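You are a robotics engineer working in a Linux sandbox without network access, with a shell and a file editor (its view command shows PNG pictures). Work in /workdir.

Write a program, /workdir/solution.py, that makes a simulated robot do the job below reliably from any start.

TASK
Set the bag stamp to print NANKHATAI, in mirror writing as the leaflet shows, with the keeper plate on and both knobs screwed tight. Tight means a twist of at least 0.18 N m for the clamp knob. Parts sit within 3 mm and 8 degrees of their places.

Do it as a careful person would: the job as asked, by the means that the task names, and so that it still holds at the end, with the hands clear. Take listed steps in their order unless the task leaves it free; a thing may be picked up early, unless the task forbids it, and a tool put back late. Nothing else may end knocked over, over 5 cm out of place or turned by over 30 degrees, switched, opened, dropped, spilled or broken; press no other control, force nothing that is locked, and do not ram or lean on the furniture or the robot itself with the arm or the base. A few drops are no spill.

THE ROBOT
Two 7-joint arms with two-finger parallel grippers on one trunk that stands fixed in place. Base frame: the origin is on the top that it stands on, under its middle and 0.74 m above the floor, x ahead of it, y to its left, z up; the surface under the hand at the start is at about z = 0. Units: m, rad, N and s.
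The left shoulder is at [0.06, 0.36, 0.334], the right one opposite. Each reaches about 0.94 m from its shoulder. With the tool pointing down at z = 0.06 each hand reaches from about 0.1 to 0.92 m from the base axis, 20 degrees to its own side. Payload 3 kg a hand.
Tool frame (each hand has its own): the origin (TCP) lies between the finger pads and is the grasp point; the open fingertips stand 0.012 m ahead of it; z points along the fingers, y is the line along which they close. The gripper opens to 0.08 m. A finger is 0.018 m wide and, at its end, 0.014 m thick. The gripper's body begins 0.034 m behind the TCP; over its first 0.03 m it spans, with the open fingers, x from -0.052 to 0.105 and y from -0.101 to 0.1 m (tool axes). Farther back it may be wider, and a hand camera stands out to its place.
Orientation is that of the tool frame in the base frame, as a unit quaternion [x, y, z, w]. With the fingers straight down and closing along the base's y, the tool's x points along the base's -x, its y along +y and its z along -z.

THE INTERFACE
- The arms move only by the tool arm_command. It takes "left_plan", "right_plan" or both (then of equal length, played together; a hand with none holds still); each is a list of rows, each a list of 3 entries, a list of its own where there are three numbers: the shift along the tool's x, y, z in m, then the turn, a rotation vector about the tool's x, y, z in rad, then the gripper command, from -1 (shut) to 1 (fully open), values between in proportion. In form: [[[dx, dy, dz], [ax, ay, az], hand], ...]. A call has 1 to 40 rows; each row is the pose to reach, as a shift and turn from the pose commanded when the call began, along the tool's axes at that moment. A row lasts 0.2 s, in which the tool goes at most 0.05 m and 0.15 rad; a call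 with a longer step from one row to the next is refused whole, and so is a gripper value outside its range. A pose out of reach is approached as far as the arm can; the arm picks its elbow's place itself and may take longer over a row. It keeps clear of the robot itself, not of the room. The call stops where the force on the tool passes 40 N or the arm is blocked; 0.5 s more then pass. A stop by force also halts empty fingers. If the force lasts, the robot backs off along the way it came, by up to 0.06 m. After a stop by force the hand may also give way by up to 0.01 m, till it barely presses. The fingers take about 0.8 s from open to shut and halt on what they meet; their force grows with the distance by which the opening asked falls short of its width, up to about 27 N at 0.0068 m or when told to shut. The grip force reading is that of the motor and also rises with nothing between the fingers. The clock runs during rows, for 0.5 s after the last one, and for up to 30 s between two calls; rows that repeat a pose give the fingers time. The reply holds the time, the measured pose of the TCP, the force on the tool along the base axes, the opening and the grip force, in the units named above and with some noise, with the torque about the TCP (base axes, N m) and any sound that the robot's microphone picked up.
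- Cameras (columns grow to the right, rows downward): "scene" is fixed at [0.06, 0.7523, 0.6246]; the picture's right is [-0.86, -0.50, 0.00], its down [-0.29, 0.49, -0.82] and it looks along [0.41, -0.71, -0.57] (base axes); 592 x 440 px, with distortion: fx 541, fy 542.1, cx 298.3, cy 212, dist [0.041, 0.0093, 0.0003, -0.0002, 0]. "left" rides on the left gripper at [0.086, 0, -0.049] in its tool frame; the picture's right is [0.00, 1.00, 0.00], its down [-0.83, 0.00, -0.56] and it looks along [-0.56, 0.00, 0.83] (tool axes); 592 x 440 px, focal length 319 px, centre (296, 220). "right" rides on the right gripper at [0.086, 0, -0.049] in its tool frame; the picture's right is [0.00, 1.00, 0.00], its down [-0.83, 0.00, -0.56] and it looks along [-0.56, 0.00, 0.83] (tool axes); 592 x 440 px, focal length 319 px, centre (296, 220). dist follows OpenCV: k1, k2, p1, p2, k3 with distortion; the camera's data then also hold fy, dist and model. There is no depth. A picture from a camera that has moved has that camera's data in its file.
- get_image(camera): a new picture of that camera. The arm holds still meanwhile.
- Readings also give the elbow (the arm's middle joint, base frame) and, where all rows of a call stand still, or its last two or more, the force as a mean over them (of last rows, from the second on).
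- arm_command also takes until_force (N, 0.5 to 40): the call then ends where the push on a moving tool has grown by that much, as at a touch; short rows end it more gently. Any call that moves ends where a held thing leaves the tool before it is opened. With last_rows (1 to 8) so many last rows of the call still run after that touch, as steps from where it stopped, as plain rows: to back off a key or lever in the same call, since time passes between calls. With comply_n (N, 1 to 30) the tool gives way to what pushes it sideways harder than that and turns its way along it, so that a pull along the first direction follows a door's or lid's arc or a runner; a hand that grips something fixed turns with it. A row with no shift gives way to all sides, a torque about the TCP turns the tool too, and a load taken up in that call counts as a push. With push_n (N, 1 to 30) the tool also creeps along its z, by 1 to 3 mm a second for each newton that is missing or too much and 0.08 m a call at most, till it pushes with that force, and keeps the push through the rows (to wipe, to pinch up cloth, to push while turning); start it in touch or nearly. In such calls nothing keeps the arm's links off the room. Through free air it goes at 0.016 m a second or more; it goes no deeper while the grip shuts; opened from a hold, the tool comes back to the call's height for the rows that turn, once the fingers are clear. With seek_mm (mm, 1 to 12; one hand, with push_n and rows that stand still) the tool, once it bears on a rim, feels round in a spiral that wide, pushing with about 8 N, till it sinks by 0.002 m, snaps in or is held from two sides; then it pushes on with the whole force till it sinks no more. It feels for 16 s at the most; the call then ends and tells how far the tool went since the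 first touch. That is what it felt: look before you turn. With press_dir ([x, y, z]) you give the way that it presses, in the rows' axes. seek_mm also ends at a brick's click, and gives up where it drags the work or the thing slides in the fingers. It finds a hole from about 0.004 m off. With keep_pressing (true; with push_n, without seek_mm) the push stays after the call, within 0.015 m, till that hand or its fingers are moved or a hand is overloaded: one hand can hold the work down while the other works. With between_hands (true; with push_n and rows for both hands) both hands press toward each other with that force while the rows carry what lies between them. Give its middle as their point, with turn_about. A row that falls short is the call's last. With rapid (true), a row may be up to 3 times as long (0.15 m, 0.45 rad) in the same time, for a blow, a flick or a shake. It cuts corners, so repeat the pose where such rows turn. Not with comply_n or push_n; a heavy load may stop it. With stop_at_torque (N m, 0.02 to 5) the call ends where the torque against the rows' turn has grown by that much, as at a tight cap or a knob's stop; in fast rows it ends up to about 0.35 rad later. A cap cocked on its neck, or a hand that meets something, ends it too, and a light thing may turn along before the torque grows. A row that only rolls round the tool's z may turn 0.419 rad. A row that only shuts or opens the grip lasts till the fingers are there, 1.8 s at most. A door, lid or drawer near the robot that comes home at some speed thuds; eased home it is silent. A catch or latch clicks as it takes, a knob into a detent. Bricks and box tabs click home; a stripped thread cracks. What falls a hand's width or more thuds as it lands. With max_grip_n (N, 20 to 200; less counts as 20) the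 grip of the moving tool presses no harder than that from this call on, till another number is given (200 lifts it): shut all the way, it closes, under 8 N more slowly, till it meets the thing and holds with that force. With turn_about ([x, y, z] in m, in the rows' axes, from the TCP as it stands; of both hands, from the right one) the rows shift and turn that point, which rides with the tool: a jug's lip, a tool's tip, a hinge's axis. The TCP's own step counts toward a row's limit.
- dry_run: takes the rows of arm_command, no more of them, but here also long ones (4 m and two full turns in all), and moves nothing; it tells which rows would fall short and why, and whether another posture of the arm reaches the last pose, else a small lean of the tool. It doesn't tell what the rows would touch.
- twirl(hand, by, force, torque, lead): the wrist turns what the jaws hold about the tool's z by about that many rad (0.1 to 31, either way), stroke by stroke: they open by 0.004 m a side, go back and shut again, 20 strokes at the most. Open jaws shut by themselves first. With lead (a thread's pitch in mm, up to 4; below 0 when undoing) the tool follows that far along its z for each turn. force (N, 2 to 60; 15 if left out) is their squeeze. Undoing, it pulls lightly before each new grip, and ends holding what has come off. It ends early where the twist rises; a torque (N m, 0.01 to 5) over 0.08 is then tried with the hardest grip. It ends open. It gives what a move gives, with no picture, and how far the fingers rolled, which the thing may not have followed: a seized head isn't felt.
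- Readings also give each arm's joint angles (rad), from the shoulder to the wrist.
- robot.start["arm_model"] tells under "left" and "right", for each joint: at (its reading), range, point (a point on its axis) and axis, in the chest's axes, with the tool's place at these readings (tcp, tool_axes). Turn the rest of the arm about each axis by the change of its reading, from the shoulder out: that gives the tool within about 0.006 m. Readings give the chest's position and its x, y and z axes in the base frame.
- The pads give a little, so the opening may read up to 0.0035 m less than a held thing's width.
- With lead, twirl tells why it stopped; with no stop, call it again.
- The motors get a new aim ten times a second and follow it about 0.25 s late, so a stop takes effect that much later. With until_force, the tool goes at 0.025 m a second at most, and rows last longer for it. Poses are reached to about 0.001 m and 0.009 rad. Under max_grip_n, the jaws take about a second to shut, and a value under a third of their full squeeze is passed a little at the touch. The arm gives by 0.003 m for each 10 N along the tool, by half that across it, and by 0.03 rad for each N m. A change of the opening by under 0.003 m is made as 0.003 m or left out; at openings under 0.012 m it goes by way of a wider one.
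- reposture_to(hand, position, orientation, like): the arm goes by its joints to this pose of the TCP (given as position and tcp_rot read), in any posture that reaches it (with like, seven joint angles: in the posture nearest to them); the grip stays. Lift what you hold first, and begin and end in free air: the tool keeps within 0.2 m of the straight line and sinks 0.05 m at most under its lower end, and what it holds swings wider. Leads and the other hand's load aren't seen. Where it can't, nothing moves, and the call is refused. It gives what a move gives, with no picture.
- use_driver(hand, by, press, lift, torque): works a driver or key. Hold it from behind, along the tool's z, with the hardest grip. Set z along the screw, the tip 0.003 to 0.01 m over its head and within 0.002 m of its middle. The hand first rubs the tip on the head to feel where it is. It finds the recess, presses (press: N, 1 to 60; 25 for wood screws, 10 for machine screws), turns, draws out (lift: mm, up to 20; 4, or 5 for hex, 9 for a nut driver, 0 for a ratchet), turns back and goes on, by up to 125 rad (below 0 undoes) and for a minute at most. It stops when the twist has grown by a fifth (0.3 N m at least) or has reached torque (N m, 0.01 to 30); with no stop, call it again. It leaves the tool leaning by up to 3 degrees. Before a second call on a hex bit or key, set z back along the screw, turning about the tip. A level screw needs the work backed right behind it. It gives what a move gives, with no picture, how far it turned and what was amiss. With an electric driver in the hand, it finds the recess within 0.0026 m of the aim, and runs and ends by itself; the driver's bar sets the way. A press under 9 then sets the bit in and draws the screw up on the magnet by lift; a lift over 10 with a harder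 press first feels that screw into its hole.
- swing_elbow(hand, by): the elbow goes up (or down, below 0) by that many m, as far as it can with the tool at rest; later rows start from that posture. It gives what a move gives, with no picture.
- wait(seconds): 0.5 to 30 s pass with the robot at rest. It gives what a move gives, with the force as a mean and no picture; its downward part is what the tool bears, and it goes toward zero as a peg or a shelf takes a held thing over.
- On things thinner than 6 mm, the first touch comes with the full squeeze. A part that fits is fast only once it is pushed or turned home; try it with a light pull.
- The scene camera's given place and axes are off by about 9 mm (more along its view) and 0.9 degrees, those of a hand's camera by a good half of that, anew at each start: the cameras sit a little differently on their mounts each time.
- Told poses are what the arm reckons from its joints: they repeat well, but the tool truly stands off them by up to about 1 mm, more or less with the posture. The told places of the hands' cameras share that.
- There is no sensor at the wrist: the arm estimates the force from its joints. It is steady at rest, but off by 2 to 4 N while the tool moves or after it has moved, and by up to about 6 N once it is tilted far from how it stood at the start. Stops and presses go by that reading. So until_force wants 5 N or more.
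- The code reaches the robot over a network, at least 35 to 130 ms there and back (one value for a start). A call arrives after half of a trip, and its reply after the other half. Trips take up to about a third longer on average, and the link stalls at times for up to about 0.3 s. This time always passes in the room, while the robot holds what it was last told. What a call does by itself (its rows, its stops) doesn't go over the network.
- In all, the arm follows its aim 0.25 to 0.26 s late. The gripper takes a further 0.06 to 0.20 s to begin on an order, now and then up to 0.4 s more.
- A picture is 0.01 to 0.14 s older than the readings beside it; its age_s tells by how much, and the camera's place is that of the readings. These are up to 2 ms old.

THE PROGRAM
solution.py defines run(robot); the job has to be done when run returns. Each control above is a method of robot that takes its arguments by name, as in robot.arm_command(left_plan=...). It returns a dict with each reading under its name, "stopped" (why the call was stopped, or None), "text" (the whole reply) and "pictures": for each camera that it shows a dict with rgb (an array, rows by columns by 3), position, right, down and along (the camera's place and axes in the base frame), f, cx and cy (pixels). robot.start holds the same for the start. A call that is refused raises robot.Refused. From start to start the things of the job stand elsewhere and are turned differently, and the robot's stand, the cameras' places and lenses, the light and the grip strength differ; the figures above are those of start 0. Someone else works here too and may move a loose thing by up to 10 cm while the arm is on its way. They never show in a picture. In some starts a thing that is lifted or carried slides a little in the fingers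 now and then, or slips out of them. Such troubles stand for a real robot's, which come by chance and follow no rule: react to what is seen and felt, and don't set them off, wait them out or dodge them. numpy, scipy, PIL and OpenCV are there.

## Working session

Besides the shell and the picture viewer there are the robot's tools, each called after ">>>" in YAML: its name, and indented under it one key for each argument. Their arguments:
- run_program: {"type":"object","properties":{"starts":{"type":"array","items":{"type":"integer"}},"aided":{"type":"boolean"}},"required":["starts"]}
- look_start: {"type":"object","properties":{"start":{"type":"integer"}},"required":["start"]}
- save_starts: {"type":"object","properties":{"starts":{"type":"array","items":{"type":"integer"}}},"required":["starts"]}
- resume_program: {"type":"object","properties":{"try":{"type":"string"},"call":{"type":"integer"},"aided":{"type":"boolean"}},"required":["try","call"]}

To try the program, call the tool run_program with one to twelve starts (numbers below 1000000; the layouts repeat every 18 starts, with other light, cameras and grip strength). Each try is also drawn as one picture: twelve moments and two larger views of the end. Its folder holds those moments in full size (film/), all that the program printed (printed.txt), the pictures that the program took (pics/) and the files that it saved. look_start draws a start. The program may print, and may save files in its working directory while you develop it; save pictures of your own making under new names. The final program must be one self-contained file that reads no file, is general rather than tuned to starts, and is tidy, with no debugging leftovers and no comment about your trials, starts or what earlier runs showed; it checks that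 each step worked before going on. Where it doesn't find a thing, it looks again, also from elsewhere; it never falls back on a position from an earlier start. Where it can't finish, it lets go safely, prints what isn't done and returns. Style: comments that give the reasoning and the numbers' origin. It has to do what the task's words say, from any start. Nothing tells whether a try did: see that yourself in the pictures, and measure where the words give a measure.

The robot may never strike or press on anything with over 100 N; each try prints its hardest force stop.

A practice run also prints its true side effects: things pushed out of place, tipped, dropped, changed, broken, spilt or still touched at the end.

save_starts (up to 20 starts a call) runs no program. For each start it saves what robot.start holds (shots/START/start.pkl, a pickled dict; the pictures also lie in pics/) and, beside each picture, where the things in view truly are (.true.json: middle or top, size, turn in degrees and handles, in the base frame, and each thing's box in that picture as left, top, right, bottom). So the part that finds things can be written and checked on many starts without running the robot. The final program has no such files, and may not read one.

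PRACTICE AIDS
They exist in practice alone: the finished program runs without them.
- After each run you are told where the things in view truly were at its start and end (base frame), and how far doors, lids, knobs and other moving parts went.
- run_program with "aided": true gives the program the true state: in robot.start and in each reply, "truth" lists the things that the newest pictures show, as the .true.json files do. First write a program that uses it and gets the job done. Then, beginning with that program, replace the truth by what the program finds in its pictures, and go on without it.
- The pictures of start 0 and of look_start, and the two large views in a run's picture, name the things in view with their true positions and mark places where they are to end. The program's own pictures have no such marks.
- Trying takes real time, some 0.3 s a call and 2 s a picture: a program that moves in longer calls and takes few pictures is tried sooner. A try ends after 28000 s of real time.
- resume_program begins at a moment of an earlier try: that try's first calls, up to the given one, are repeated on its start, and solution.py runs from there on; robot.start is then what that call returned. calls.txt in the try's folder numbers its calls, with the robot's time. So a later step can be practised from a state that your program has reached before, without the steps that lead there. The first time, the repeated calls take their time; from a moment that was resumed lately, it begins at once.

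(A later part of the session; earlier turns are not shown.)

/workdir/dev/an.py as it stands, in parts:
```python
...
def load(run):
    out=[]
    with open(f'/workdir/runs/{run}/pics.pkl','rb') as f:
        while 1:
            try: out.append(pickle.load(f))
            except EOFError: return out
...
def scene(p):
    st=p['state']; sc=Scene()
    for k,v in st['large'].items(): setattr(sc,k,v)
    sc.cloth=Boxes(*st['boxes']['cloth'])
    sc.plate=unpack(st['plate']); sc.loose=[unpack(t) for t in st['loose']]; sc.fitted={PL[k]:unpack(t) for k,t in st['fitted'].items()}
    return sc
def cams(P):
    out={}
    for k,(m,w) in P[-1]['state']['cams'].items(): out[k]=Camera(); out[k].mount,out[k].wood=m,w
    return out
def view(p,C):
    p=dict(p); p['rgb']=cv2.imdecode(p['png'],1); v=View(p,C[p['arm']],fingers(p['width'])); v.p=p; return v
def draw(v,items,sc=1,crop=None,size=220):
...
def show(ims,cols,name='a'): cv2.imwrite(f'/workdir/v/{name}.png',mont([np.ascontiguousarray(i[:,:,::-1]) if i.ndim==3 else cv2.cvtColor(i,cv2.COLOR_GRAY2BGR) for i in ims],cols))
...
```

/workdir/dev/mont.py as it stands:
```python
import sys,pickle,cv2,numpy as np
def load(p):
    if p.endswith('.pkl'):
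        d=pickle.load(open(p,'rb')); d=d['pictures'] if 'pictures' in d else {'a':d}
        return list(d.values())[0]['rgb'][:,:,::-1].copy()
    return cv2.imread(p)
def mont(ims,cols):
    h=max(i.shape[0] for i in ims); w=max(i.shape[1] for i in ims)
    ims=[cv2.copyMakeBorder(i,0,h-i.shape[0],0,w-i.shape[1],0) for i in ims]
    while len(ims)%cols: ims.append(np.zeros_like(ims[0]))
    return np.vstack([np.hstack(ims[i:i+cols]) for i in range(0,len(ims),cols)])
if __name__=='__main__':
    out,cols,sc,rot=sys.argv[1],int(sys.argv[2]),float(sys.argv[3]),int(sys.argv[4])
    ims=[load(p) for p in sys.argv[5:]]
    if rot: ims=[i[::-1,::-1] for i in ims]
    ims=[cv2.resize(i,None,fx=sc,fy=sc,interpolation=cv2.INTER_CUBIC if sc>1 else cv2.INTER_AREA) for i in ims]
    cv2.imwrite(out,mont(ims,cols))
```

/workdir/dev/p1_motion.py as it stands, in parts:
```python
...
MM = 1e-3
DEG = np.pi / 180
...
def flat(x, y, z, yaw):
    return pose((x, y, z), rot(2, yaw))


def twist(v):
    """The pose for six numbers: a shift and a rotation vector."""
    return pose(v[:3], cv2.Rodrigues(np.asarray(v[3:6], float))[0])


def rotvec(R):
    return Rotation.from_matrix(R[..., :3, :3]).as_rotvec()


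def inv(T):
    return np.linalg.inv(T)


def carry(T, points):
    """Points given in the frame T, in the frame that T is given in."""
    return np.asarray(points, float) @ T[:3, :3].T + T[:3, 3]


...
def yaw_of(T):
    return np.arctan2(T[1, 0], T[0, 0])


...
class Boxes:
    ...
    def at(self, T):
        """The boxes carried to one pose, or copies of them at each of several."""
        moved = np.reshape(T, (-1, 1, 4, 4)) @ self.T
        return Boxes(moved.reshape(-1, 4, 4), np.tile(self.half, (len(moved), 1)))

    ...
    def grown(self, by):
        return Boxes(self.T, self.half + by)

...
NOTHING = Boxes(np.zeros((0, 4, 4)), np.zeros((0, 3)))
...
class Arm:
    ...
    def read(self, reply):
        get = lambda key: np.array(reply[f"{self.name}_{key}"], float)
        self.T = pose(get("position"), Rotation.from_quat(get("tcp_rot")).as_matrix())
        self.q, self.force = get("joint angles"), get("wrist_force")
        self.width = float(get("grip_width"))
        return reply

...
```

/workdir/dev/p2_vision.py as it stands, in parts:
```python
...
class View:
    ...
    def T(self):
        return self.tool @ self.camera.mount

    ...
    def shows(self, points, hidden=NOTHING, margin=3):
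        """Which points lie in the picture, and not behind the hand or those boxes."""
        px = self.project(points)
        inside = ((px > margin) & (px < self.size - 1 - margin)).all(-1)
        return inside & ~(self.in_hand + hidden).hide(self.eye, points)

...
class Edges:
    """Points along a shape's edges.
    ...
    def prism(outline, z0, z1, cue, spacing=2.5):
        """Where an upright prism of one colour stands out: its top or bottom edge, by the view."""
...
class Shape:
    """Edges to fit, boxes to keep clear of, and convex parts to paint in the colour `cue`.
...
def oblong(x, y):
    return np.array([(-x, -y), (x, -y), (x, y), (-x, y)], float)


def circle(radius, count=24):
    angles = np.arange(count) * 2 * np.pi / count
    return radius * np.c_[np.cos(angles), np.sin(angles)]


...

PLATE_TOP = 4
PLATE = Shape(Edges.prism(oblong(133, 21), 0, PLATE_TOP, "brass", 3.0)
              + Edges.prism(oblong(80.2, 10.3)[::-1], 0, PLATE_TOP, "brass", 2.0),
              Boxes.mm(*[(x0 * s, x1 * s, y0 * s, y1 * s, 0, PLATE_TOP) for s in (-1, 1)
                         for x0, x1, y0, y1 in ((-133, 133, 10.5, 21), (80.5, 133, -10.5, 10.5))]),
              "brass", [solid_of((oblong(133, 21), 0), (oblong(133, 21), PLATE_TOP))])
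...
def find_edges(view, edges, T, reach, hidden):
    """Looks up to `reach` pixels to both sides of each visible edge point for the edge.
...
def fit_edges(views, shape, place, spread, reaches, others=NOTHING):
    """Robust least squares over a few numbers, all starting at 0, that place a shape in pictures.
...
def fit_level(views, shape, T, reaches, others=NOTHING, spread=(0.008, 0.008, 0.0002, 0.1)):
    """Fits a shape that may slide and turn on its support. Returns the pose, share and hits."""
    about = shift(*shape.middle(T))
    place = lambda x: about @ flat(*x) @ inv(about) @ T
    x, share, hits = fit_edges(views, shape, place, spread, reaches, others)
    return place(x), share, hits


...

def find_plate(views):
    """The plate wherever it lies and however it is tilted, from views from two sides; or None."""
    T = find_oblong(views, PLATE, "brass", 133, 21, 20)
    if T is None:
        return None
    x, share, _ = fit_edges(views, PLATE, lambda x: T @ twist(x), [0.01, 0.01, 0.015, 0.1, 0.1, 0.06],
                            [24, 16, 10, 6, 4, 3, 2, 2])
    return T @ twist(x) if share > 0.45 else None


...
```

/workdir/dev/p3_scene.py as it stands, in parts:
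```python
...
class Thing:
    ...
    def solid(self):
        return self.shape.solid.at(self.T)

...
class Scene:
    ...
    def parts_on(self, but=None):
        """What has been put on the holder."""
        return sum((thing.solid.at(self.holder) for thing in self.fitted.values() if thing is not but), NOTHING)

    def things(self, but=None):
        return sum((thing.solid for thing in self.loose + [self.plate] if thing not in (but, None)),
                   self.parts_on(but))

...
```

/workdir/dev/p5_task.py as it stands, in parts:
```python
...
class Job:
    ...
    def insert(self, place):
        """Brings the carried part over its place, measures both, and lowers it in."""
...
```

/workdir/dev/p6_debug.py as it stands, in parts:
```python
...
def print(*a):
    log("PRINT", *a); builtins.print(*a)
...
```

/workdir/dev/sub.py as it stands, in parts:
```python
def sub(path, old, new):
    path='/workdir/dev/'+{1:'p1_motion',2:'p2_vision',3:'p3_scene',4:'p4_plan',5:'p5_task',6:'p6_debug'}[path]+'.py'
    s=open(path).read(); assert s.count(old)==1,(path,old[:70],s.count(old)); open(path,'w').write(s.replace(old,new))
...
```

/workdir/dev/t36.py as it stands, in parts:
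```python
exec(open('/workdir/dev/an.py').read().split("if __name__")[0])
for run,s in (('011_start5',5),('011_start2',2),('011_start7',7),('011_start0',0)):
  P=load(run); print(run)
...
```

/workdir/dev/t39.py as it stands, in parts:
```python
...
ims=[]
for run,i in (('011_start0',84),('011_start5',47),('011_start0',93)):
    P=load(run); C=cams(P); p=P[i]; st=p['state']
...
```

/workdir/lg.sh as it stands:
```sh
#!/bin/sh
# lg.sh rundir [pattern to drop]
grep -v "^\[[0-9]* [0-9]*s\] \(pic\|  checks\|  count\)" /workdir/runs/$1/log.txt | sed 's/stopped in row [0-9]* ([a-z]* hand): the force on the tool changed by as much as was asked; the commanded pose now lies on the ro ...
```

```bash
cd /workdir; ./lg.sh 016_start2 | head -70
```

```text
[0 0s] letter 1 (N) is on
[0 0s] letter 2 (A) is on
[0 0s] letter 3 (N) is on
[0 0s] letter 4 (K) is on
[0 0s] letter 5 (H) is on
[0 0s] letter 6 (A) is on
[0 0s] letter 7 (T) is on
[0 0s] letter 8 (A) is on
[0 0s] letter 9 (I) is on
[6 591s] take plate [ 0.36 -0.16  0.02] right c1.5 w42/52 tilt 0 roll -0 at [14. -0.  7.] low 15.1
[14 600s] lower None above -0.0 [0.2 1.3 1.1]
[16 604s] STOPPED arm_command stopped in row 5 (right hand): the held thing left the tool; the commanded pose is now the measured one
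[16 604s] PRINT the right arm stopped: stopped in row 5 (right hand): the held thing left the tool; the commanded pose is now the measured one
[17 605s] PRINT the plate was lost on the way
[37 630s] take plate [ 0.35 -0.16  0.02] right c1.8 w42/52 tilt -0 roll 1 at [14. -0.  7.] low 15.3
[45 642s] lower None above 0.6 [-0.1 -0.1  0.6]
[51 649s] held plate 0.55 72 [ 0.23 -1.4  -0.08] [ 0.03 -0.07  0.24]
[51 649s] holder 0.87 222 [ 1.08 -0.13  0.34] 0.06631816552150832
[54 654s] lower TOUCH above 6.4 [-0.4  0.8 -0.1]
[55 671s] seek [ 1.65 -1.04 -5.34]
[59 675s] holder 0.92 321 [-1.36 -1.01 -0.29] 0.5242223132101651
[68 689s] PRINT nothing can be taken for the keeper plate
[76 703s]   new  knob@[ 387. -104.   14.] t0 <kn t0 e[-0.1  0.1  0. ]> 
[82 712s]   new  knob@[ 421. -231.   14.] t0 <kn t0 e[0.2 0.8 0. ]> 
[90 726s]   new  block E@[271. 348.  21.] t0 < e t0 e[ 0.6  0.3 -0.5]> 
[90 726s] route 2 False 1
[97 738s]   new  block L@[403. 416.  21.] t0 < l t0 e[-0.  -0.4 -0.5]> 
[97 738s] PRINT nothing can be taken for the keeper plate
[103 747s]   new  block L@[403. 415.  21.] t0 < l t0 e[-0.2 -0.6 -0.5]> 
[109 756s]   new  block E@[270. 348.  21.] t0 < e t0 e[ 0.1 -0.1 -0.5]> 
[117 772s]   new  knob@[ 387. -104.   14.] t0 <kn t0 e[0.2 0.4 0. ]> 
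[117 772s]   new  knob@[ 422. -232.   14.] t0 <kn t0 e[0.8 0.4 0. ]> 
[117 772s] PRINT nothing can be taken for the keeper plate
[123 784s]   new  knob@[ 387. -104.   14.] t0 <kn t0 e[-0.1  0.5  0. ]> 
[123 784s]   new  knob@[ 422. -231.   14.] t0 <kn t0 e[0.6 0.5 0. ]> 
[131 801s]   new  block E@[270. 348.  21.] t0 < e t0 e[ 0.1  0.5 -0.5]> 
[131 801s]   new  block L@[402. 416.  21.] t0 < l t0 e[-1.3 -0.2 -0.5]> 
[131 801s] PRINT nothing can be taken for the keeper plate
[137 811s]   new  block E@[270. 348.  21.] t0 < e t0 e[ 0.1  0.4 -0.5]> 
[137 811s]   new  block L@[402. 416.  21.] t0 < l t0 e[-1.1 -0.1 -0.5]> 
[145 826s]   new  knob@[ 387. -104.   14.] t0 <kn t0 e[-0.   0.4  0. ]> 
[145 826s]   new  knob@[ 422. -232.   14.] t0 <kn t0 e[0.6 0.5 0. ]> 
[145 826s] PRINT nothing can be taken for the keeper plate
[151 839s]   new  knob@[ 387. -104.   14.] t0 <kn t0 e[0.1 0.4 0. ]> 
[151 839s]   new  knob@[ 422. -232.   14.] t0 <kn t0 e[0.6 0.4 0. ]> 
[159 856s]   new  block E@[270. 348.  21.] t0 < e t0 e[ 0.1  0.4 -0.5]> 
[159 856s]   new  block L@[402. 416.  21.] t0 < l t0 e[-1.2 -0.2 -0.5]> 
[159 856s] PRINT nothing can be taken for the keeper plate
[165 867s]   new  block E@[270. 348.  21.] t0 < e t0 e[ 0.   0.4 -0.5]> 
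[165 867s]   new  block L@[402. 416.  21.] t0 < l t0 e[-1.1 -0.2 -0.5]> 
[173 882s]   new  knob@[ 387. -103.   14.] t0 <kn t0 e[-0.1  0.5  0. ]> 
[173 882s]   new  knob@[ 421. -231.   14.] t0 <kn t0 e[0.5 0.6 0. ]> 
[173 882s] PRINT nothing can be taken for the keeper plate
[179 895s]   new  knob@[ 387. -104.   14.] t0 <kn t0 e[-0.1  0.4  0. ]> 
[179 895s]   new  knob@[ 421. -232.   14.] t0 <kn t0 e[0.5 0.5 0. ]> 
[187 911s]   new  block E@[270. 349.  21.] t0 < e t0 e[ 0.1  0.6 -0.5]> 
[187 911s]   new  block L@[402. 416.  21.] t0 < l t0 e[-1.2 -0.1 -0.5]> 
[187 911s] PRINT nothing can be taken for the keeper plate
[193 922s]   new  block E@[270. 348.  21.] t0 < e t0 e[ 0.1  0.5 -0.5]> 
[193 922s]   new  block L@[402. 416.  21.] t0 < l t0 e[-1.2 -0.  -0.5]> 
[201 937s]   new  knob@[ 387. -103.   14.] t0 <kn t0 e[0.2 0.5 0. ]> 
[201 937s]   new  knob@[ 422. -231.   14.] t0 <kn t0 e[0.7 0.7 0. ]> 
[201 937s] PRINT nothing can be taken for the keeper plate
[207 949s]   new  knob@[ 387. -103.   14.] t0 <kn t0 e[-0.   0.5  0. ]> 
[207 949s]   new  knob@[ 421. -231.   14.] t0 <kn t0 e[0.5 0.7 0. ]> 
[215 966s]   new  block E@[270. 348.  21.] t0 < e t0 e[ 0.1  0.4 -0.5]> 
[215 966s]   new  block L@[402. 416.  21.] t0 < l t0 e[-1.  -0.1 -0.5]> 
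[215 966s] PRINT nothing can be taken for the keeper plate
[221 976s]   new  block E@[270. 348.  21.] t0 < e t0 e[ 0.2  0.5 -0.5]> 
[221 976s]   new  block L@[402. 416.  21.] t0 < l t0 e[-1.1 -0.3 -0.5]> 
```

```bash
cd /workdir; sed -n 10,50p runs/016_start2/log.txt | cut -c1-250; python3 dev/an.py 016_start2 '[0,1,2,3,4,5,6,7,8]' 3 0.8 after
```

```text
[3 585s] pic 0 look right
[6 591s] pic 1 look right
[6 591s] take plate [ 0.36 -0.16  0.02] right c1.5 w42/52 tilt 0 roll -0 at [14. -0.  7.] low 15.1
[11 595s] pic 2 take right
[11 595s]   checks [('plate', 0.73, 199, (0.5)), ('knob', 0.96, 66, 0.32, (1.2)), ('knob', 0.87, 60, 0.68, (0.2))]
[11 595s]   count 2 2 9 cpu 0.0
[14 600s] lower None above -0.0 [0.2 1.3 1.1]
[16 604s] STOPPED arm_command stopped in row 5 (right hand): the held thing left the tool; the commanded pose is now the measured one
[16 604s] PRINT the right arm stopped: stopped in row 5 (right hand): the held thing left the tool; the commanded pose is now the measured one
[17 605s] PRINT the plate was lost on the way
[21 612s] pic 3 look left
[24 614s] pic 4 look left
[30 623s] pic 5 look right
[34 628s] pic 6 look right
[37 630s] pic 7 look right
[37 630s] take plate [ 0.35 -0.16  0.02] right c1.8 w42/52 tilt -0 roll 1 at [14. -0.  7.] low 15.3
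[42 638s] pic 8 take right
[42 638s]   checks [('plate', 0.71, 196, (0.3)), ('knob', 0.94, 65, 0.39, (0.1)), ('knob', 0.9, 62, 0.71, (0.1))]
[42 638s]   count 2 2 9 cpu 0.0
[45 642s] lower None above 0.6 [-0.1 -0.1  0.6]
[51 649s] pic 9 insert right
[51 649s] held plate 0.55 72 [ 0.23 -1.4  -0.08] [ 0.03 -0.07  0.24]
[51 649s] holder 0.87 222 [ 1.08 -0.13  0.34] 0.06631816552150832
[54 654s] lower stopped in row 9 (right hand): the force on the tool changed by as much as was asked; the commanded pose now lies on the row's line, as far along as the tool got above 6.4 [-0.4  0.8 -0.1]
[55 671s] seek [ 1.65 -1.04 -5.34]
[59 675s] pic 10 release right
[59 675s] holder 0.92 321 [-1.36 -1.01 -0.29] 0.5242223132101651
[59 675s]   checks [('plate', 0.44, 65, (1.7))]
[59 675s]   count 2 2 9 cpu 0.0
[65 684s] pic 11 look left
[68 689s] pic 12 look left
[68 689s] PRINT nothing can be taken for the keeper plate
[73 699s] pic 13 look right
[76 703s] pic 14 look right
[76 703s]   new  knob@[ 387. -104.   14.] t0 <kn t0 e[-0.1  0.1  0. ]> [(746, 0.66, 0.95, 66), (746, 0.66, 0.83, 0, 0.008), (738, 0.66, 0.82, 0, 0.008)]
[76 703s]   count 2 2 9 cpu 0.3
[79 706s] pic 15 look right
[82 712s] pic 16 look right
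[82 712s]   checks [('knob', 0.94, 65, -0.02, (0.7))]
[82 712s]   new  knob@[ 421. -231.   14.] t0 <kn t0 e[0.2 0.8 0. ]> [(857, 0.74, 0.9, 65), (857, 0.74, 0.92, 0, 0.008), (789, 0.74, 0.92, 1, 0.008)]
[82 712s]   count 2 2 9 cpu 0.3
```

View /workdir/v/a.png

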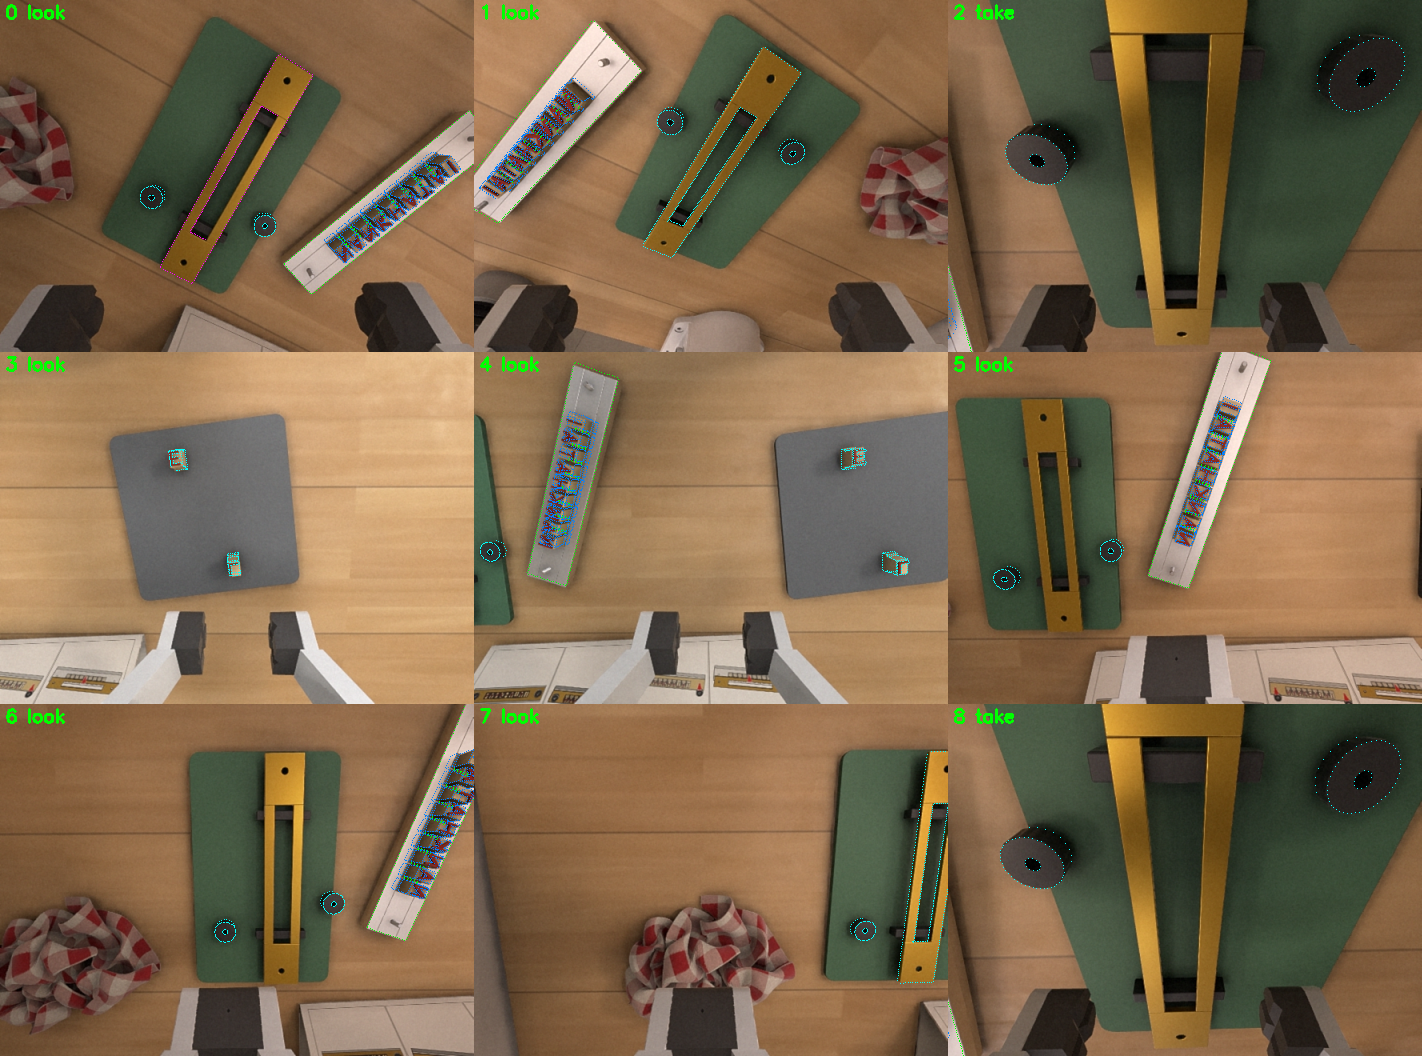

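```bash
cd /workdir; python3 dev/an.py 016_start2 '[9,10,11,12]' 2 1.3 after; cat > dev/t40.py <<'E'
exec(open('/workdir/dev/an.py').read().split("if __name__")[0])
P=load('016_start2'); C=cams(P)
for i in (10,11,12,13):
    sc=scene(P[i]); print(i, sc.holder[:3,3]/MM, yaw_of(sc.holder)/DEG, sc.plate and (sc.plate.T[:3,3]/MM, rotvec(sc.plate.T)/DEG), [ (t['name'],t['centre'],t.get('yaw')) for t in P[i]['truth'] if 'plate' in t['name'] or 'holder' in t['name']])
print(P[10]['truth'][0])
E
python3 dev/t40.py
```

```text
10 [302.08   6.76   0.02] -18.56695192061998 (array([302.08,   6.76,  18.02]), array([  0.  ,   0.  , -18.57])) [('stamp holder', [0.301, 0.005, 0.017], -18.0), ('keeper plate', [0.302, 0.005, 0.02], -18.0)]
11 [300.47   6.24  -0.27] -18.042729607409818 (array([300.47,   6.24,  17.73]), array([  0.  ,   0.  , -18.04])) [('stamp holder', [0.301, 0.005, 0.017], -18.0), ('keeper plate', [0.302, 0.005, 0.02], -18.0)]
12 [300.47   6.24  -0.27] -18.042729607409818 (array([300.47,   6.24,  17.73]), array([  0.  ,   0.  , -18.04])) [('stamp holder', [0.301, 0.005, 0.017], -18.0), ('keeper plate', [0.302, 0.005, 0.02], -18.0)]
13 [300.47   6.24  -0.27] -18.042729607409818 (array([301.31,   4.96,  13.38]), array([  0.62,   4.29, 162.01])) [('stamp holder', [0.301, 0.005, 0.017], -18.0), ('keeper plate', [0.302, 0.005, 0.02], -18.0)]
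{'name': 'stamp holder', 'centre': [0.301, 0.005, 0.017], 'size': [0.266, 0.052, 0.033], 'yaw': -18.0, 'tilt': 0, 'foot_top_z': [0.0, 0.033]}
```

View /workdir/v/a.png

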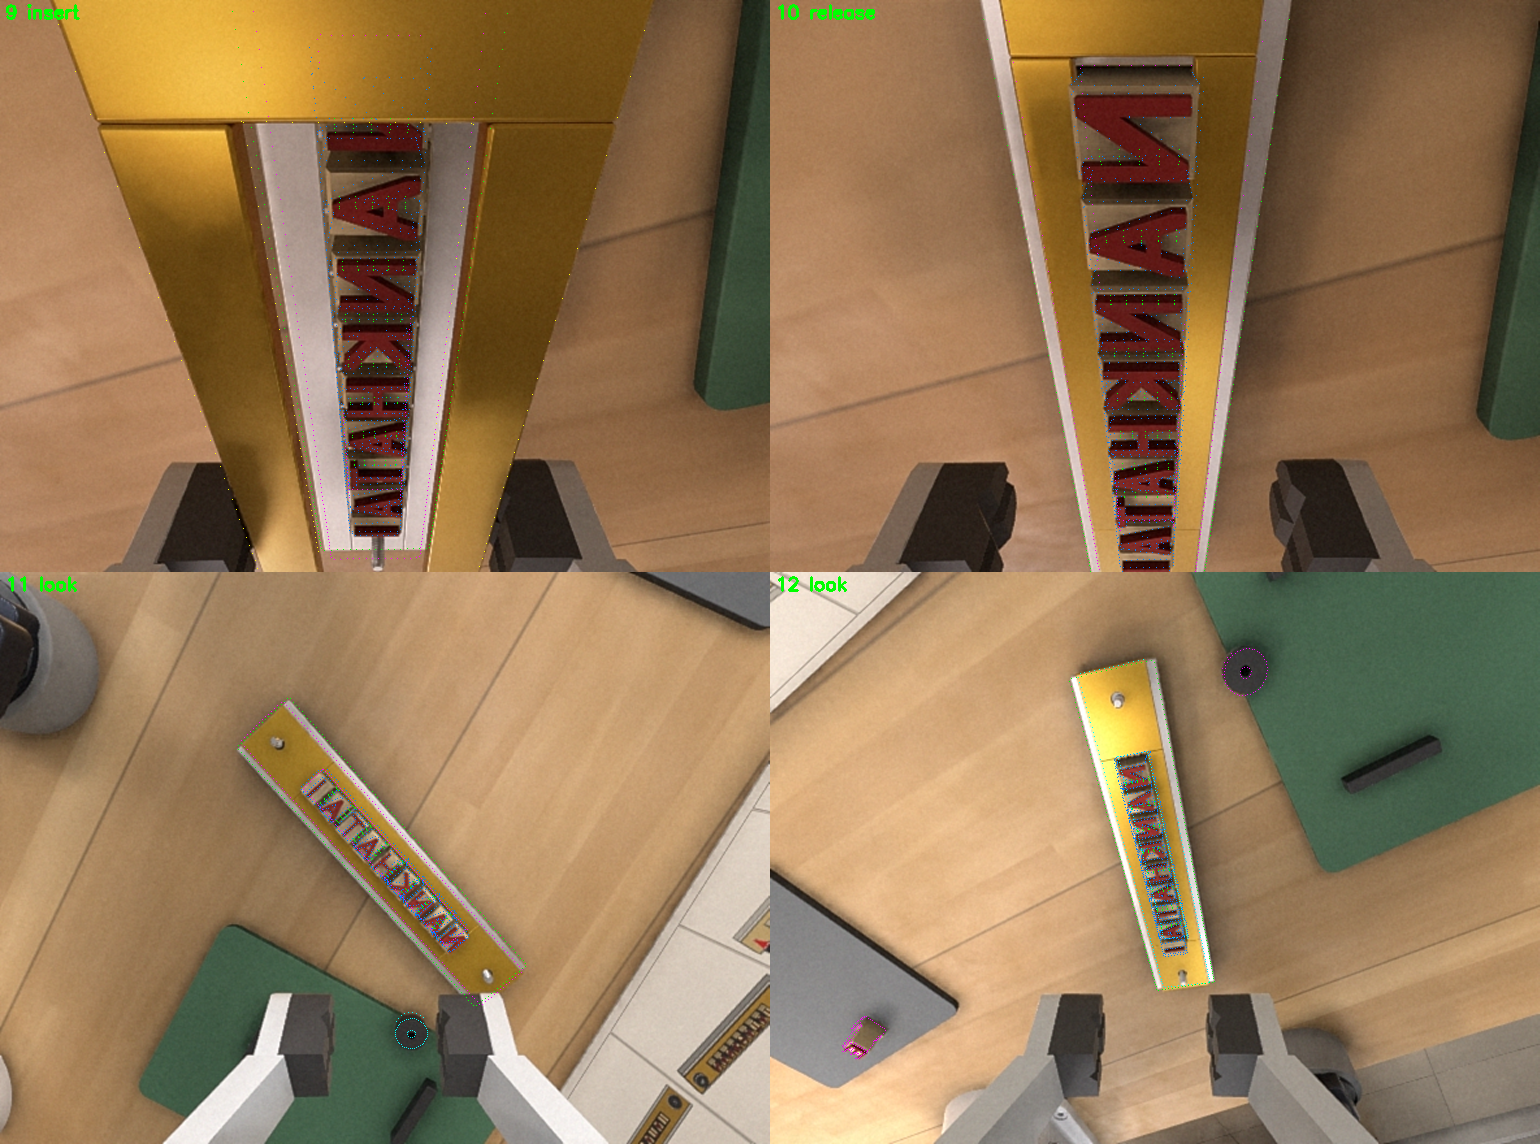

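```bash
cd /workdir; cat > dev/t40.py <<'E'
exec(open('/workdir/dev/an.py').read().split("if __name__")[0])
P=load('016_start2'); C=cams(P)
sc=scene(P[11]); T0=sc.plate.T
ims=[]
for idx in ([10],[11],[12],[11,12]):
    V=[view(P[i],C) for i in idx]
    for g in (0,0.003):
        others=sc.parts_on().grown(g)
        T,share,hits=fit_level(V,PLATE,T0,[10,6,3,2],others)
        x,s2,h2=fit_edges(V,PLATE,lambda x:T0@twist(x),[0.005,0.005,0.005,0.05,0.03,0.03],[10,6,4,3,2,2],others)
        print(idx,g,round(share,2),hits,(inv(T0)@T)[:3,3]/MM,'|',round(s2,2),h2,x[:3]/MM,x[3:]/DEG)
    v=V[0]; index,px,out,n=find_edges(v,PLATE.edges,T,2,PLATE.solid.grown(-.001).at(T)+others)
    im=draw(v,[(PLATE,T,(255,0,255))],2.0)
    for q in px: cv2.circle(im,tuple(np.rint((q+.5)*2-.5).astype(int).tolist()),1,(0,255,0),-1)
    ims.append(im)
show(ims[:1],1)
E
python3 dev/t40.py
```

```text
[10] 0 0.44 65 [ 1.43  0.93 -0.01] | 0.84 128 [ 1.36  0.53 -1.79] [-0.02 -0.56 -0.01]
[10] 0.003 0.37 50 [ 0.    0.92 -0.01] | 0.86 119 [ 0.02  0.52 -1.8 ] [-0.02 -0.58 -0.  ]
[11] 0 0.5 117 [ 2.54 -1.4  -0.01] | 0.91 156 [ -1.24  -2.3  -12.19] [ 2.97  0.19 -0.  ]
[11] 0.003 0.49 90 [ 2.54 -1.29 -0.01] | 0.97 185 [ -1.61  -2.43 -12.97] [ 3.17 -0.01  0.05]
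[12] 0 0.59 173 [ 1.99 -0.88 -0.02] | 0.67 198 [ 1.02 -0.95 -4.05] [-2.23  0.73  0.27]
[12] 0.003 0.53 113 [ 1.59  0.98 -0.01] | 0.55 117 [ 1.36 -1.4  -2.56] [-0.19  0.29  0.21]
[11, 12] 0 0.48 255 [ 2.32 -1.17 -0.04] | 0.57 320 [ 1.17 -0.9  -4.45] [-1.59 -0.05  0.1 ]
[11, 12] 0.003 0.51 213 [ 2.39 -2.11  0.03] | 0.48 189 [ 1.14 -0.93 -4.78] [-0.08 -0.01  0.1 ]
```

View /workdir/v/a.png

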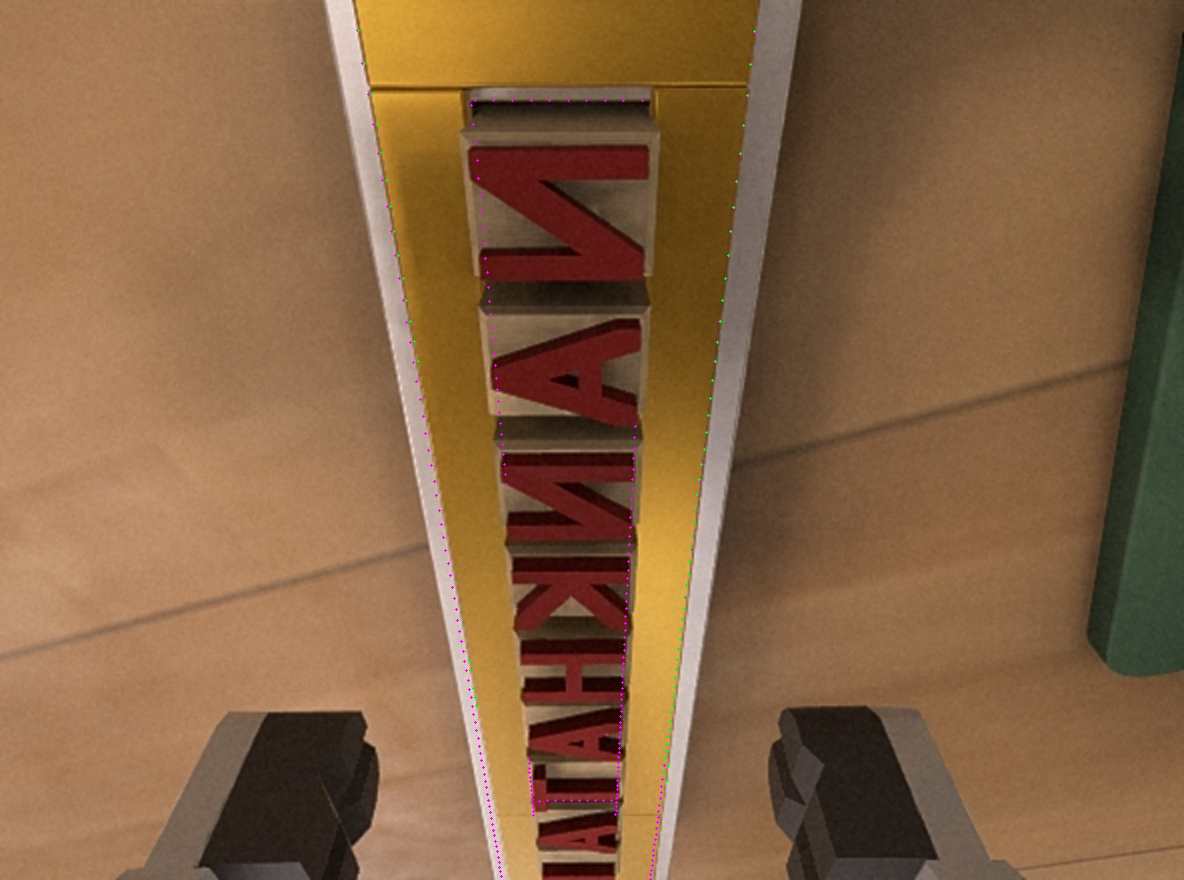

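```bash
cd /workdir; cat > dev/t40.py <<'E'
exec(open('/workdir/dev/an.py').read().split("if __name__")[0])
def mk(w,ww,wl=80.2,L=133): return replace(PLATE,edges=Edges.prism(oblong(L, w), 0, PLATE_TOP, "brass", 3.0)+Edges.prism(oblong(wl, ww)[::-1], 0, PLATE_TOP, "brass", 2.0))
for run in ('016_start2','011_start0','011_start5','011_start7','011_start2'):
    P=load(run); C=cams(P)
    for i,p in enumerate(P):
        sc=scene(p)
        if p['label'] in('take','release') and len(sc.fitted)==9 and sc.plate:
            v=view(p,C); tr=[t for t in p['truth'] if 'plate' in t['name']]
            if not tr or tr[0]['tilt']>1: continue
            T0=sc.plate.T.copy(); T0=flat(*T0[:2,3],tr[0]['centre'][2]-0.002,yaw_of(T0))
            out=[]
            for w,ww in ((21,10.3),(20.75,10.3),(20.5,10.3),(20.25,10.3),(20.5,10.5),(20.5,10.75),(20.5,11),(20.5,10)):
                T,share,hits=fit_level([v],mk(w,ww),T0,[10,6,3,2],sc.things(sc.plate).grown(.003))
                out.append(round(share,2))
            print(run,i,p['label'],tr[0]['centre'],out)
E
python3 dev/t40.py
```

```text
016_start2 2 take [0.355, -0.165, 0.022] [0.73, 0.75, 0.74, 0.63, 0.71, 0.77, 0.74, 0.67]
016_start2 8 take [0.355, -0.165, 0.022] [0.72, 0.78, 0.72, 0.61, 0.71, 0.79, 0.76, 0.63]
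016_start2 10 release [0.302, 0.005, 0.02] [0.37, 0.79, 0.83, 0.72, 0.83, 0.83, 0.83, 0.83]
011_start0 103 take [0.363, -0.321, 0.022] [0.81, 0.85, 0.86, 0.74, 0.82, 0.78, 0.61, 0.83]
011_start0 118 release [0.3, -0.023, 0.002] [0.08, 0.1, 0.09, 0.09, 0.08, 0.08, 0.09, 0.08]
011_start0 145 take [0.3, -0.023, 0.002] [0.49, 0.58, 0.68, 0.77, 0.98, 0.98, 0.98, 0.47]
011_start0 146 take [0.3, -0.023, 0.002] [0.52, 0.52, 0.7, 0.81, 0.94, 0.94, 0.88, 0.49]
011_start0 147 take [0.3, -0.023, 0.002] [0.8, 0.9, 0.89, 0.81, 0.98, 0.96, 0.65, 0.71]
011_start0 148 take [0.3, -0.023, 0.002] [0.62, 0.7, 0.7, 0.77, 0.76, 0.8, 0.81, 0.58]
011_start0 149 take [0.3, -0.023, 0.002] [0.66, 0.79, 0.94, 0.97, 1.0, 1.0, 0.97, 0.76]
011_start0 150 take [0.3, -0.023, 0.002] [0.48, 0.54, 0.56, 0.58, 0.61, 0.74, 0.75, 0.47]
011_start5 78 take [0.3, -0.201, 0.022] [0.76, 0.83, 0.87, 0.76, 0.84, 0.8, 0.63, 0.8]
011_start7 101 take [0.345, -0.313, 0.022] [0.96, 0.96, 0.94, 0.73, 0.87, 0.82, 0.74, 0.75]
011_start2 68 take [0.355, -0.165, 0.022] [0.69, 0.76, 0.75, 0.69, 0.73, 0.75, 0.76, 0.67]
```

```bash
cd /workdir; cat dev/sub.py; python3 - <<'E'
import sys; sys.path.insert(0,'/workdir/dev')
from sub import *
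sub(2,'''PLATE_TOP = 4
PLATE = Shape(Edges.prism(oblong(133, 21), 0, PLATE_TOP, "brass", 3.0)
              + Edges.prism(oblong(80.2, 10.3)[::-1], 0, PLATE_TOP, "brass", 2.0),''','''# The plate measures 266 x 42 with a window for the letters; its bevelled edges show 0.4 mm further in.
PLATE_TOP = 4
PLATE = Shape(Edges.prism(oblong(132.6, 20.6), 0, PLATE_TOP, "brass", 3.0)
              + Edges.prism(oblong(80.5, 10.6)[::-1], 0, PLATE_TOP, "brass", 2.0),''')
sub(2,'''def find_plate(views):''','''def find_plate(views, others=NOTHING):''')
sub(2,'''                            [24, 16, 10, 6, 4, 3, 2, 2])''','''                            [24, 16, 10, 6, 4, 3, 2, 2], others)''')
E
cat > dev/t40.py <<'E'
exec(open('/workdir/dev/an.py').read().split("if __name__")[0])
for run in ('016_start2','011_start0','011_start5','011_start7','011_start2'):
    P=load(run); C=cams(P)
    for i,p in enumerate(P[:-1]):
        sc=scene(p); q=P[i+1]
        if p['label']=='look' and q['label']=='look' and len(sc.fitted)==9 and q['arm']==p['arm']:
            tr=[[t for t in x['truth'] if 'plate' in t['name']] for x in (p,q)]
            if not all(tr): continue
            V=[view(p,C),view(q,C)]; t=tr[0][0]
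            if min(v.shows(np.array([t['centre']]),margin=150)[0] for v in V)==0: continue
            T=find_plate(V,sc.parts_on().grown(.003))
            print(run,i,t['centre'],t['tilt'],None if T is None else ((carry(T,[0,0,.002])-t['centre'])/MM, np.arcsin(T[2,:2])/DEG))
E
python3 dev/t40.py | head -60; ./lg.sh 011_start0 | tail -60
```

```text
def sub(path, old, new):
    path='/workdir/dev/'+{1:'p1_motion',2:'p2_vision',3:'p3_scene',4:'p4_plan',5:'p5_task',6:'p6_debug'}[path]+'.py'
    s=open(path).read(); assert s.count(old)==1,(path,old[:70],s.count(old)); open(path,'w').write(s.replace(old,new))
def cut(path, start, end, new):
    path='/workdir/dev/'+{1:'p1_motion',2:'p2_vision',3:'p3_scene',4:'p4_plan',5:'p5_task',6:'p6_debug'}[path]+'.py'
    s=open(path).read(); assert s.count(start)==1,(path,start,s.count(start)); a=s.index(start); b=s.index(end,a) if end else len(s); open(path,'w').write(s[:a]+new+s[b:])
016_start2 0 [0.355, -0.165, 0.022] 0 (array([0.41, 0.49, 1.73]), array([-0.13,  0.34]))
016_start2 11 [0.302, 0.005, 0.02] 0 (array([0.4 , 0.41, 1.16]), array([-0.16, 17.08]))
011_start0 101 [0.363, -0.321, 0.022] 0 (array([-0.14,  0.46,  0.75]), array([-0.74, -0.54]))
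011_start0 110 [0.308, -0.065, 0.034] 14 (array([-0.21, -0.26, -0.21]), array([-13.3 ,   4.14]))
011_start0 113 [0.308, -0.065, 0.034] 14 (array([-0.25,  0.77, -0.49]), array([-13.36,   2.55]))
011_start0 119 [0.3, -0.023, 0.002] 0 (array([-0.57, -0.27, -0.37]), array([-0.09,  0.55]))
011_start5 76 [0.3, -0.201, 0.022] 0 (array([1.67, 1.04, 0.29]), array([-0.32, -0.56]))
011_start5 85 [0.242, 0.037, 0.011] 26 (array([-0.34,  0.06,  0.63]), array([ -0.13, -27.33]))
011_start7 99 [0.345, -0.313, 0.022] 0 (array([-0.23, -0.64,  2.12]), array([ 0.95, -1.15]))
011_start7 108 [0.305, -0.07, 0.03] 12 (array([-0.37,  0.13,  0.39]), array([-12.05,   1.59]))
011_start7 114 [0.305, -0.07, 0.028] 14 (array([-0.48, -0.1 , -0.27]), array([ -9.41, -10.9 ]))
011_start7 120 [0.291, -0.085, 0.029] 12 (array([-0.56,  0.21,  0.25]), array([-11.64,  -2.26]))
011_start7 126 [0.291, -0.099, 0.03] 13 (array([-0.39, -0.21, -0.27]), array([-11.46,   5.68]))
011_start7 132 [0.306, -0.099, 0.032] 13 (array([-0.17, -0.85,  0.08]), array([-12.79,   1.76]))
011_start7 138 [0.307, -0.096, 0.032] 13 (array([-0.03, -0.17,  0.36]), array([-12.92,  -2.72]))
011_start7 144 [0.301, -0.103, 0.029] 39 (array([ 0.53, -0.17,  0.52]), array([ -6.14, -38.48]))
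011_start7 147 [0.301, -0.102, 0.029] 40 (array([ 0.69, -0.55, -0.16]), array([ -5.98, -38.87]))
011_start7 159 [0.301, -0.102, 0.029] 40 None
011_start7 160 [0.301, -0.102, 0.029] 40 None
011_start7 163 [0.301, -0.102, 0.029] 40 None
011_start7 181 [0.301, -0.102, 0.029] 40 None
011_start7 193 [0.301, -0.102, 0.029] 40 (array([ 0.71, -0.5 , -0.01]), array([ -6.39, -39.14]))
011_start7 194 [0.301, -0.102, 0.029] 40 None
011_start7 195 [0.301, -0.102, 0.029] 40 None
011_start7 196 [0.301, -0.102, 0.029] 40 None
011_start7 197 [0.301, -0.102, 0.029] 40 (array([ 0.63, -0.57, -0.03]), array([ -6.26, -38.82]))
011_start2 66 [0.355, -0.165, 0.022] 0 (array([-0.99,  0.05, -0.38]), array([0.68, 0.16]))
[612 862s] PRINT letter 9 (I) did not go in
[613 864s] PRINT letter 9 (I) won't go in with this grasp
[616 866s] held block I 0.95 20 [ 0.17 -0.03 -0.  ] [-0.    0.26  0.01]
[616 866s] put down block I [ 0.26 -0.01  0.02] tilt -4.997874242188961
[620 869s] held block I 0.95 20 [-0.31  0.05 -0.01] [-0.08 -0.48  0.04]
[622 875s] lower TOUCH above 2.9 [ 2.8 -0.2  1.7]
[626 878s] take block I [ 0.26 -0.01  0.01] left c1.5 w19/29 tilt -0 roll -0 at [-4.  0. 26.] low 14.0
[634 887s] lower None above 0.3 [ 2.3 -0.4 -0.1]
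[640 892s] held block I 0.95 20 [ 0.13  0.07 -0.19] [-0.04  0.26  0.01]
[640 892s] holder 0.96 108 [-0.12  0.23  0.04] 0.0011429166458484042
[643 898s] lower TOUCH above 2.3 [ 2.1 -1.4  0.2]
[647 902s] letter 9 (I) is on
[656 919s] take plate [ 0.36 -0.32  0.02] right c2.7 w42/52 tilt -0 roll 0 at [14. -0.  7.] low 13.2
[665 932s] lower None above -0.1 [-1.9  3.  -0.9]
[668 937s] REFUSED reposture_to it found no way there; nothing moved
[675 946s] held plate 0.63 119 [ 4.08 -0.36  1.62] [ 0.34  3.94 -0.05]
[675 946s] holder 0.79 22 [-0.56 -0.42  0.03] -0.02729504681717527
[683 958s] PRINT the keeper plate won't go in with this grasp
[686 961s] held plate 0.64 136 [-0.04 -0.3   0.68] [0.12 1.19 0.14]
[686 961s] put down plate [ 0.3  -0.08  0.02] tilt -1.1266521205405509
[690 968s] held plate 0.6 129 [ 0.05  0.08 -0.36] [ 0.11  0.95 -0.17]
[691 971s] lower TOUCH above 32.6 [-1.5  0.7 -2.5]
[701 983s] take plate [ 0.31 -0.06  0.03] right c0.8 w42/52 tilt 13 roll 4 at [-14.   0.   7.] low 26.2
[709 995s] lower TOUCH above 7.3 [ 0.1  1.5 -0.7]
[709 995s] PRINT the hand met something over the plate
[716 1005s] take plate [ 0.31 -0.06  0.03] right c0.9 w42/52 tilt -14 roll -2 at [14. -0.  7.] low 20.6
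[724 1015s] lower None above -0.5 [ 0.2  0.8 -1. ]
[728 1020s] held plate 0.6 99 [-0.23 -0.1  -0.24] [ 0.2   0.04 -0.29]
[728 1020s] put down plate [ 0.29 -0.05  0.02] tilt 3.9651046316690293
[733 1029s] held plate 0.63 113 [-0.32 -0.46  2.89] [0.43 2.84 0.21]
[734 1031s] lower TOUCH above 26.0 [ 0.4  1.3 -0.5]
[744 1044s] PRINT nothing can be taken for the keeper plate
[752 1060s]   new  block E@[265. 188.  21.] t0 < e t0 e[-1.1  0.6 -0.5]> 
[758 1071s]   new  block L@[406. 236.  21.] t0 < l t0 e[-0.4  0.3 -0.5]> 
[766 1085s]   new  knob@[ 301. -248.   14.] t0 <kn t0 e[-0.6  0.4  0. ]> 
[774 1098s]   new  knob@[ 275. -372.   14.] t0 <kn t0 e[-0.3  0.2  0. ]> 
[774 1098s] PRINT nothing can be taken for the keeper plate
[780 1108s]   new  knob@[ 275. -372.   14.] t0 <kn t0 e[-0.3  0.1  0. ]> 
[786 1125s]   new  block@[284. -95.  13.] t0? < a t0 e[-4.2  2.4 -7.5]> 
[824 1198s] take block [ 0.28 -0.09  0.01] right c1.0 w14/24 tilt 0 roll -0 at [ 0.  0. 18.] low 6.0
[831 1209s] PRINT the block isn't where it was
[831 1209s] take block [ 0.28 -0.09  0.01] right c0.9 w14/24 tilt 3 roll 0 at [ 0.  0. 18.] low 5.5
[836 1216s] PRINT the block isn't where it was
[836 1216s] take block [ 0.28 -0.09  0.01] right c1.0 w19/29 tilt 0 roll 0 at [ 0.  0. 24.] low 12.0
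[843 1228s] lower TOUCH above 27.4 [-1.4 -0.8  3.6]
[843 1228s] PRINT the hand met something over the block
[844 1230s] take block [ 0.28 -0.1   0.01] right c1.0 w19/29 tilt -0 roll -0 at [ 0.  0. 24.] low 12.0
[849 1237s] PRINT the block isn't where it was
[849 1237s] take block [ 0.28 -0.1   0.01] right c2.4 w19/29 tilt -18 roll 0 at [ 2. -0. 26.] low 11.8
[854 1247s] PRINT the block isn't where it was
[854 1247s] take block [ 0.28 -0.1   0.01] right c2.3 w14/24 tilt -30 roll -0 at [ 0.  0. 20.] low 5.1
[859 1254s]   gone ['block@[285. -95.  13.] t0? ']
[859 1254s] PRINT the block isn't where it was
[859 1254s] PRINT nothing can be taken for the keeper plate
[865 1266s]   new  block N@[ 362. -135.   13.] t0? < n t0 e[-3.9  3.1 -8.5]> 
[904 1342s] PRINT nothing can be taken for the keeper plate
[929 1394s]   new  block N@[ 361. -137.   13.] t0? < n t0 e[-5.1  1.2 -8.5]> 
[955 1442s] PRINT nothing can be taken for the keeper plate
[955 1442s] PRINT could not fit the keeper plate
[956 1448s] PRINT Not done: the keeper plate is not on; knob 1 is not on; knob 2 is not on
```

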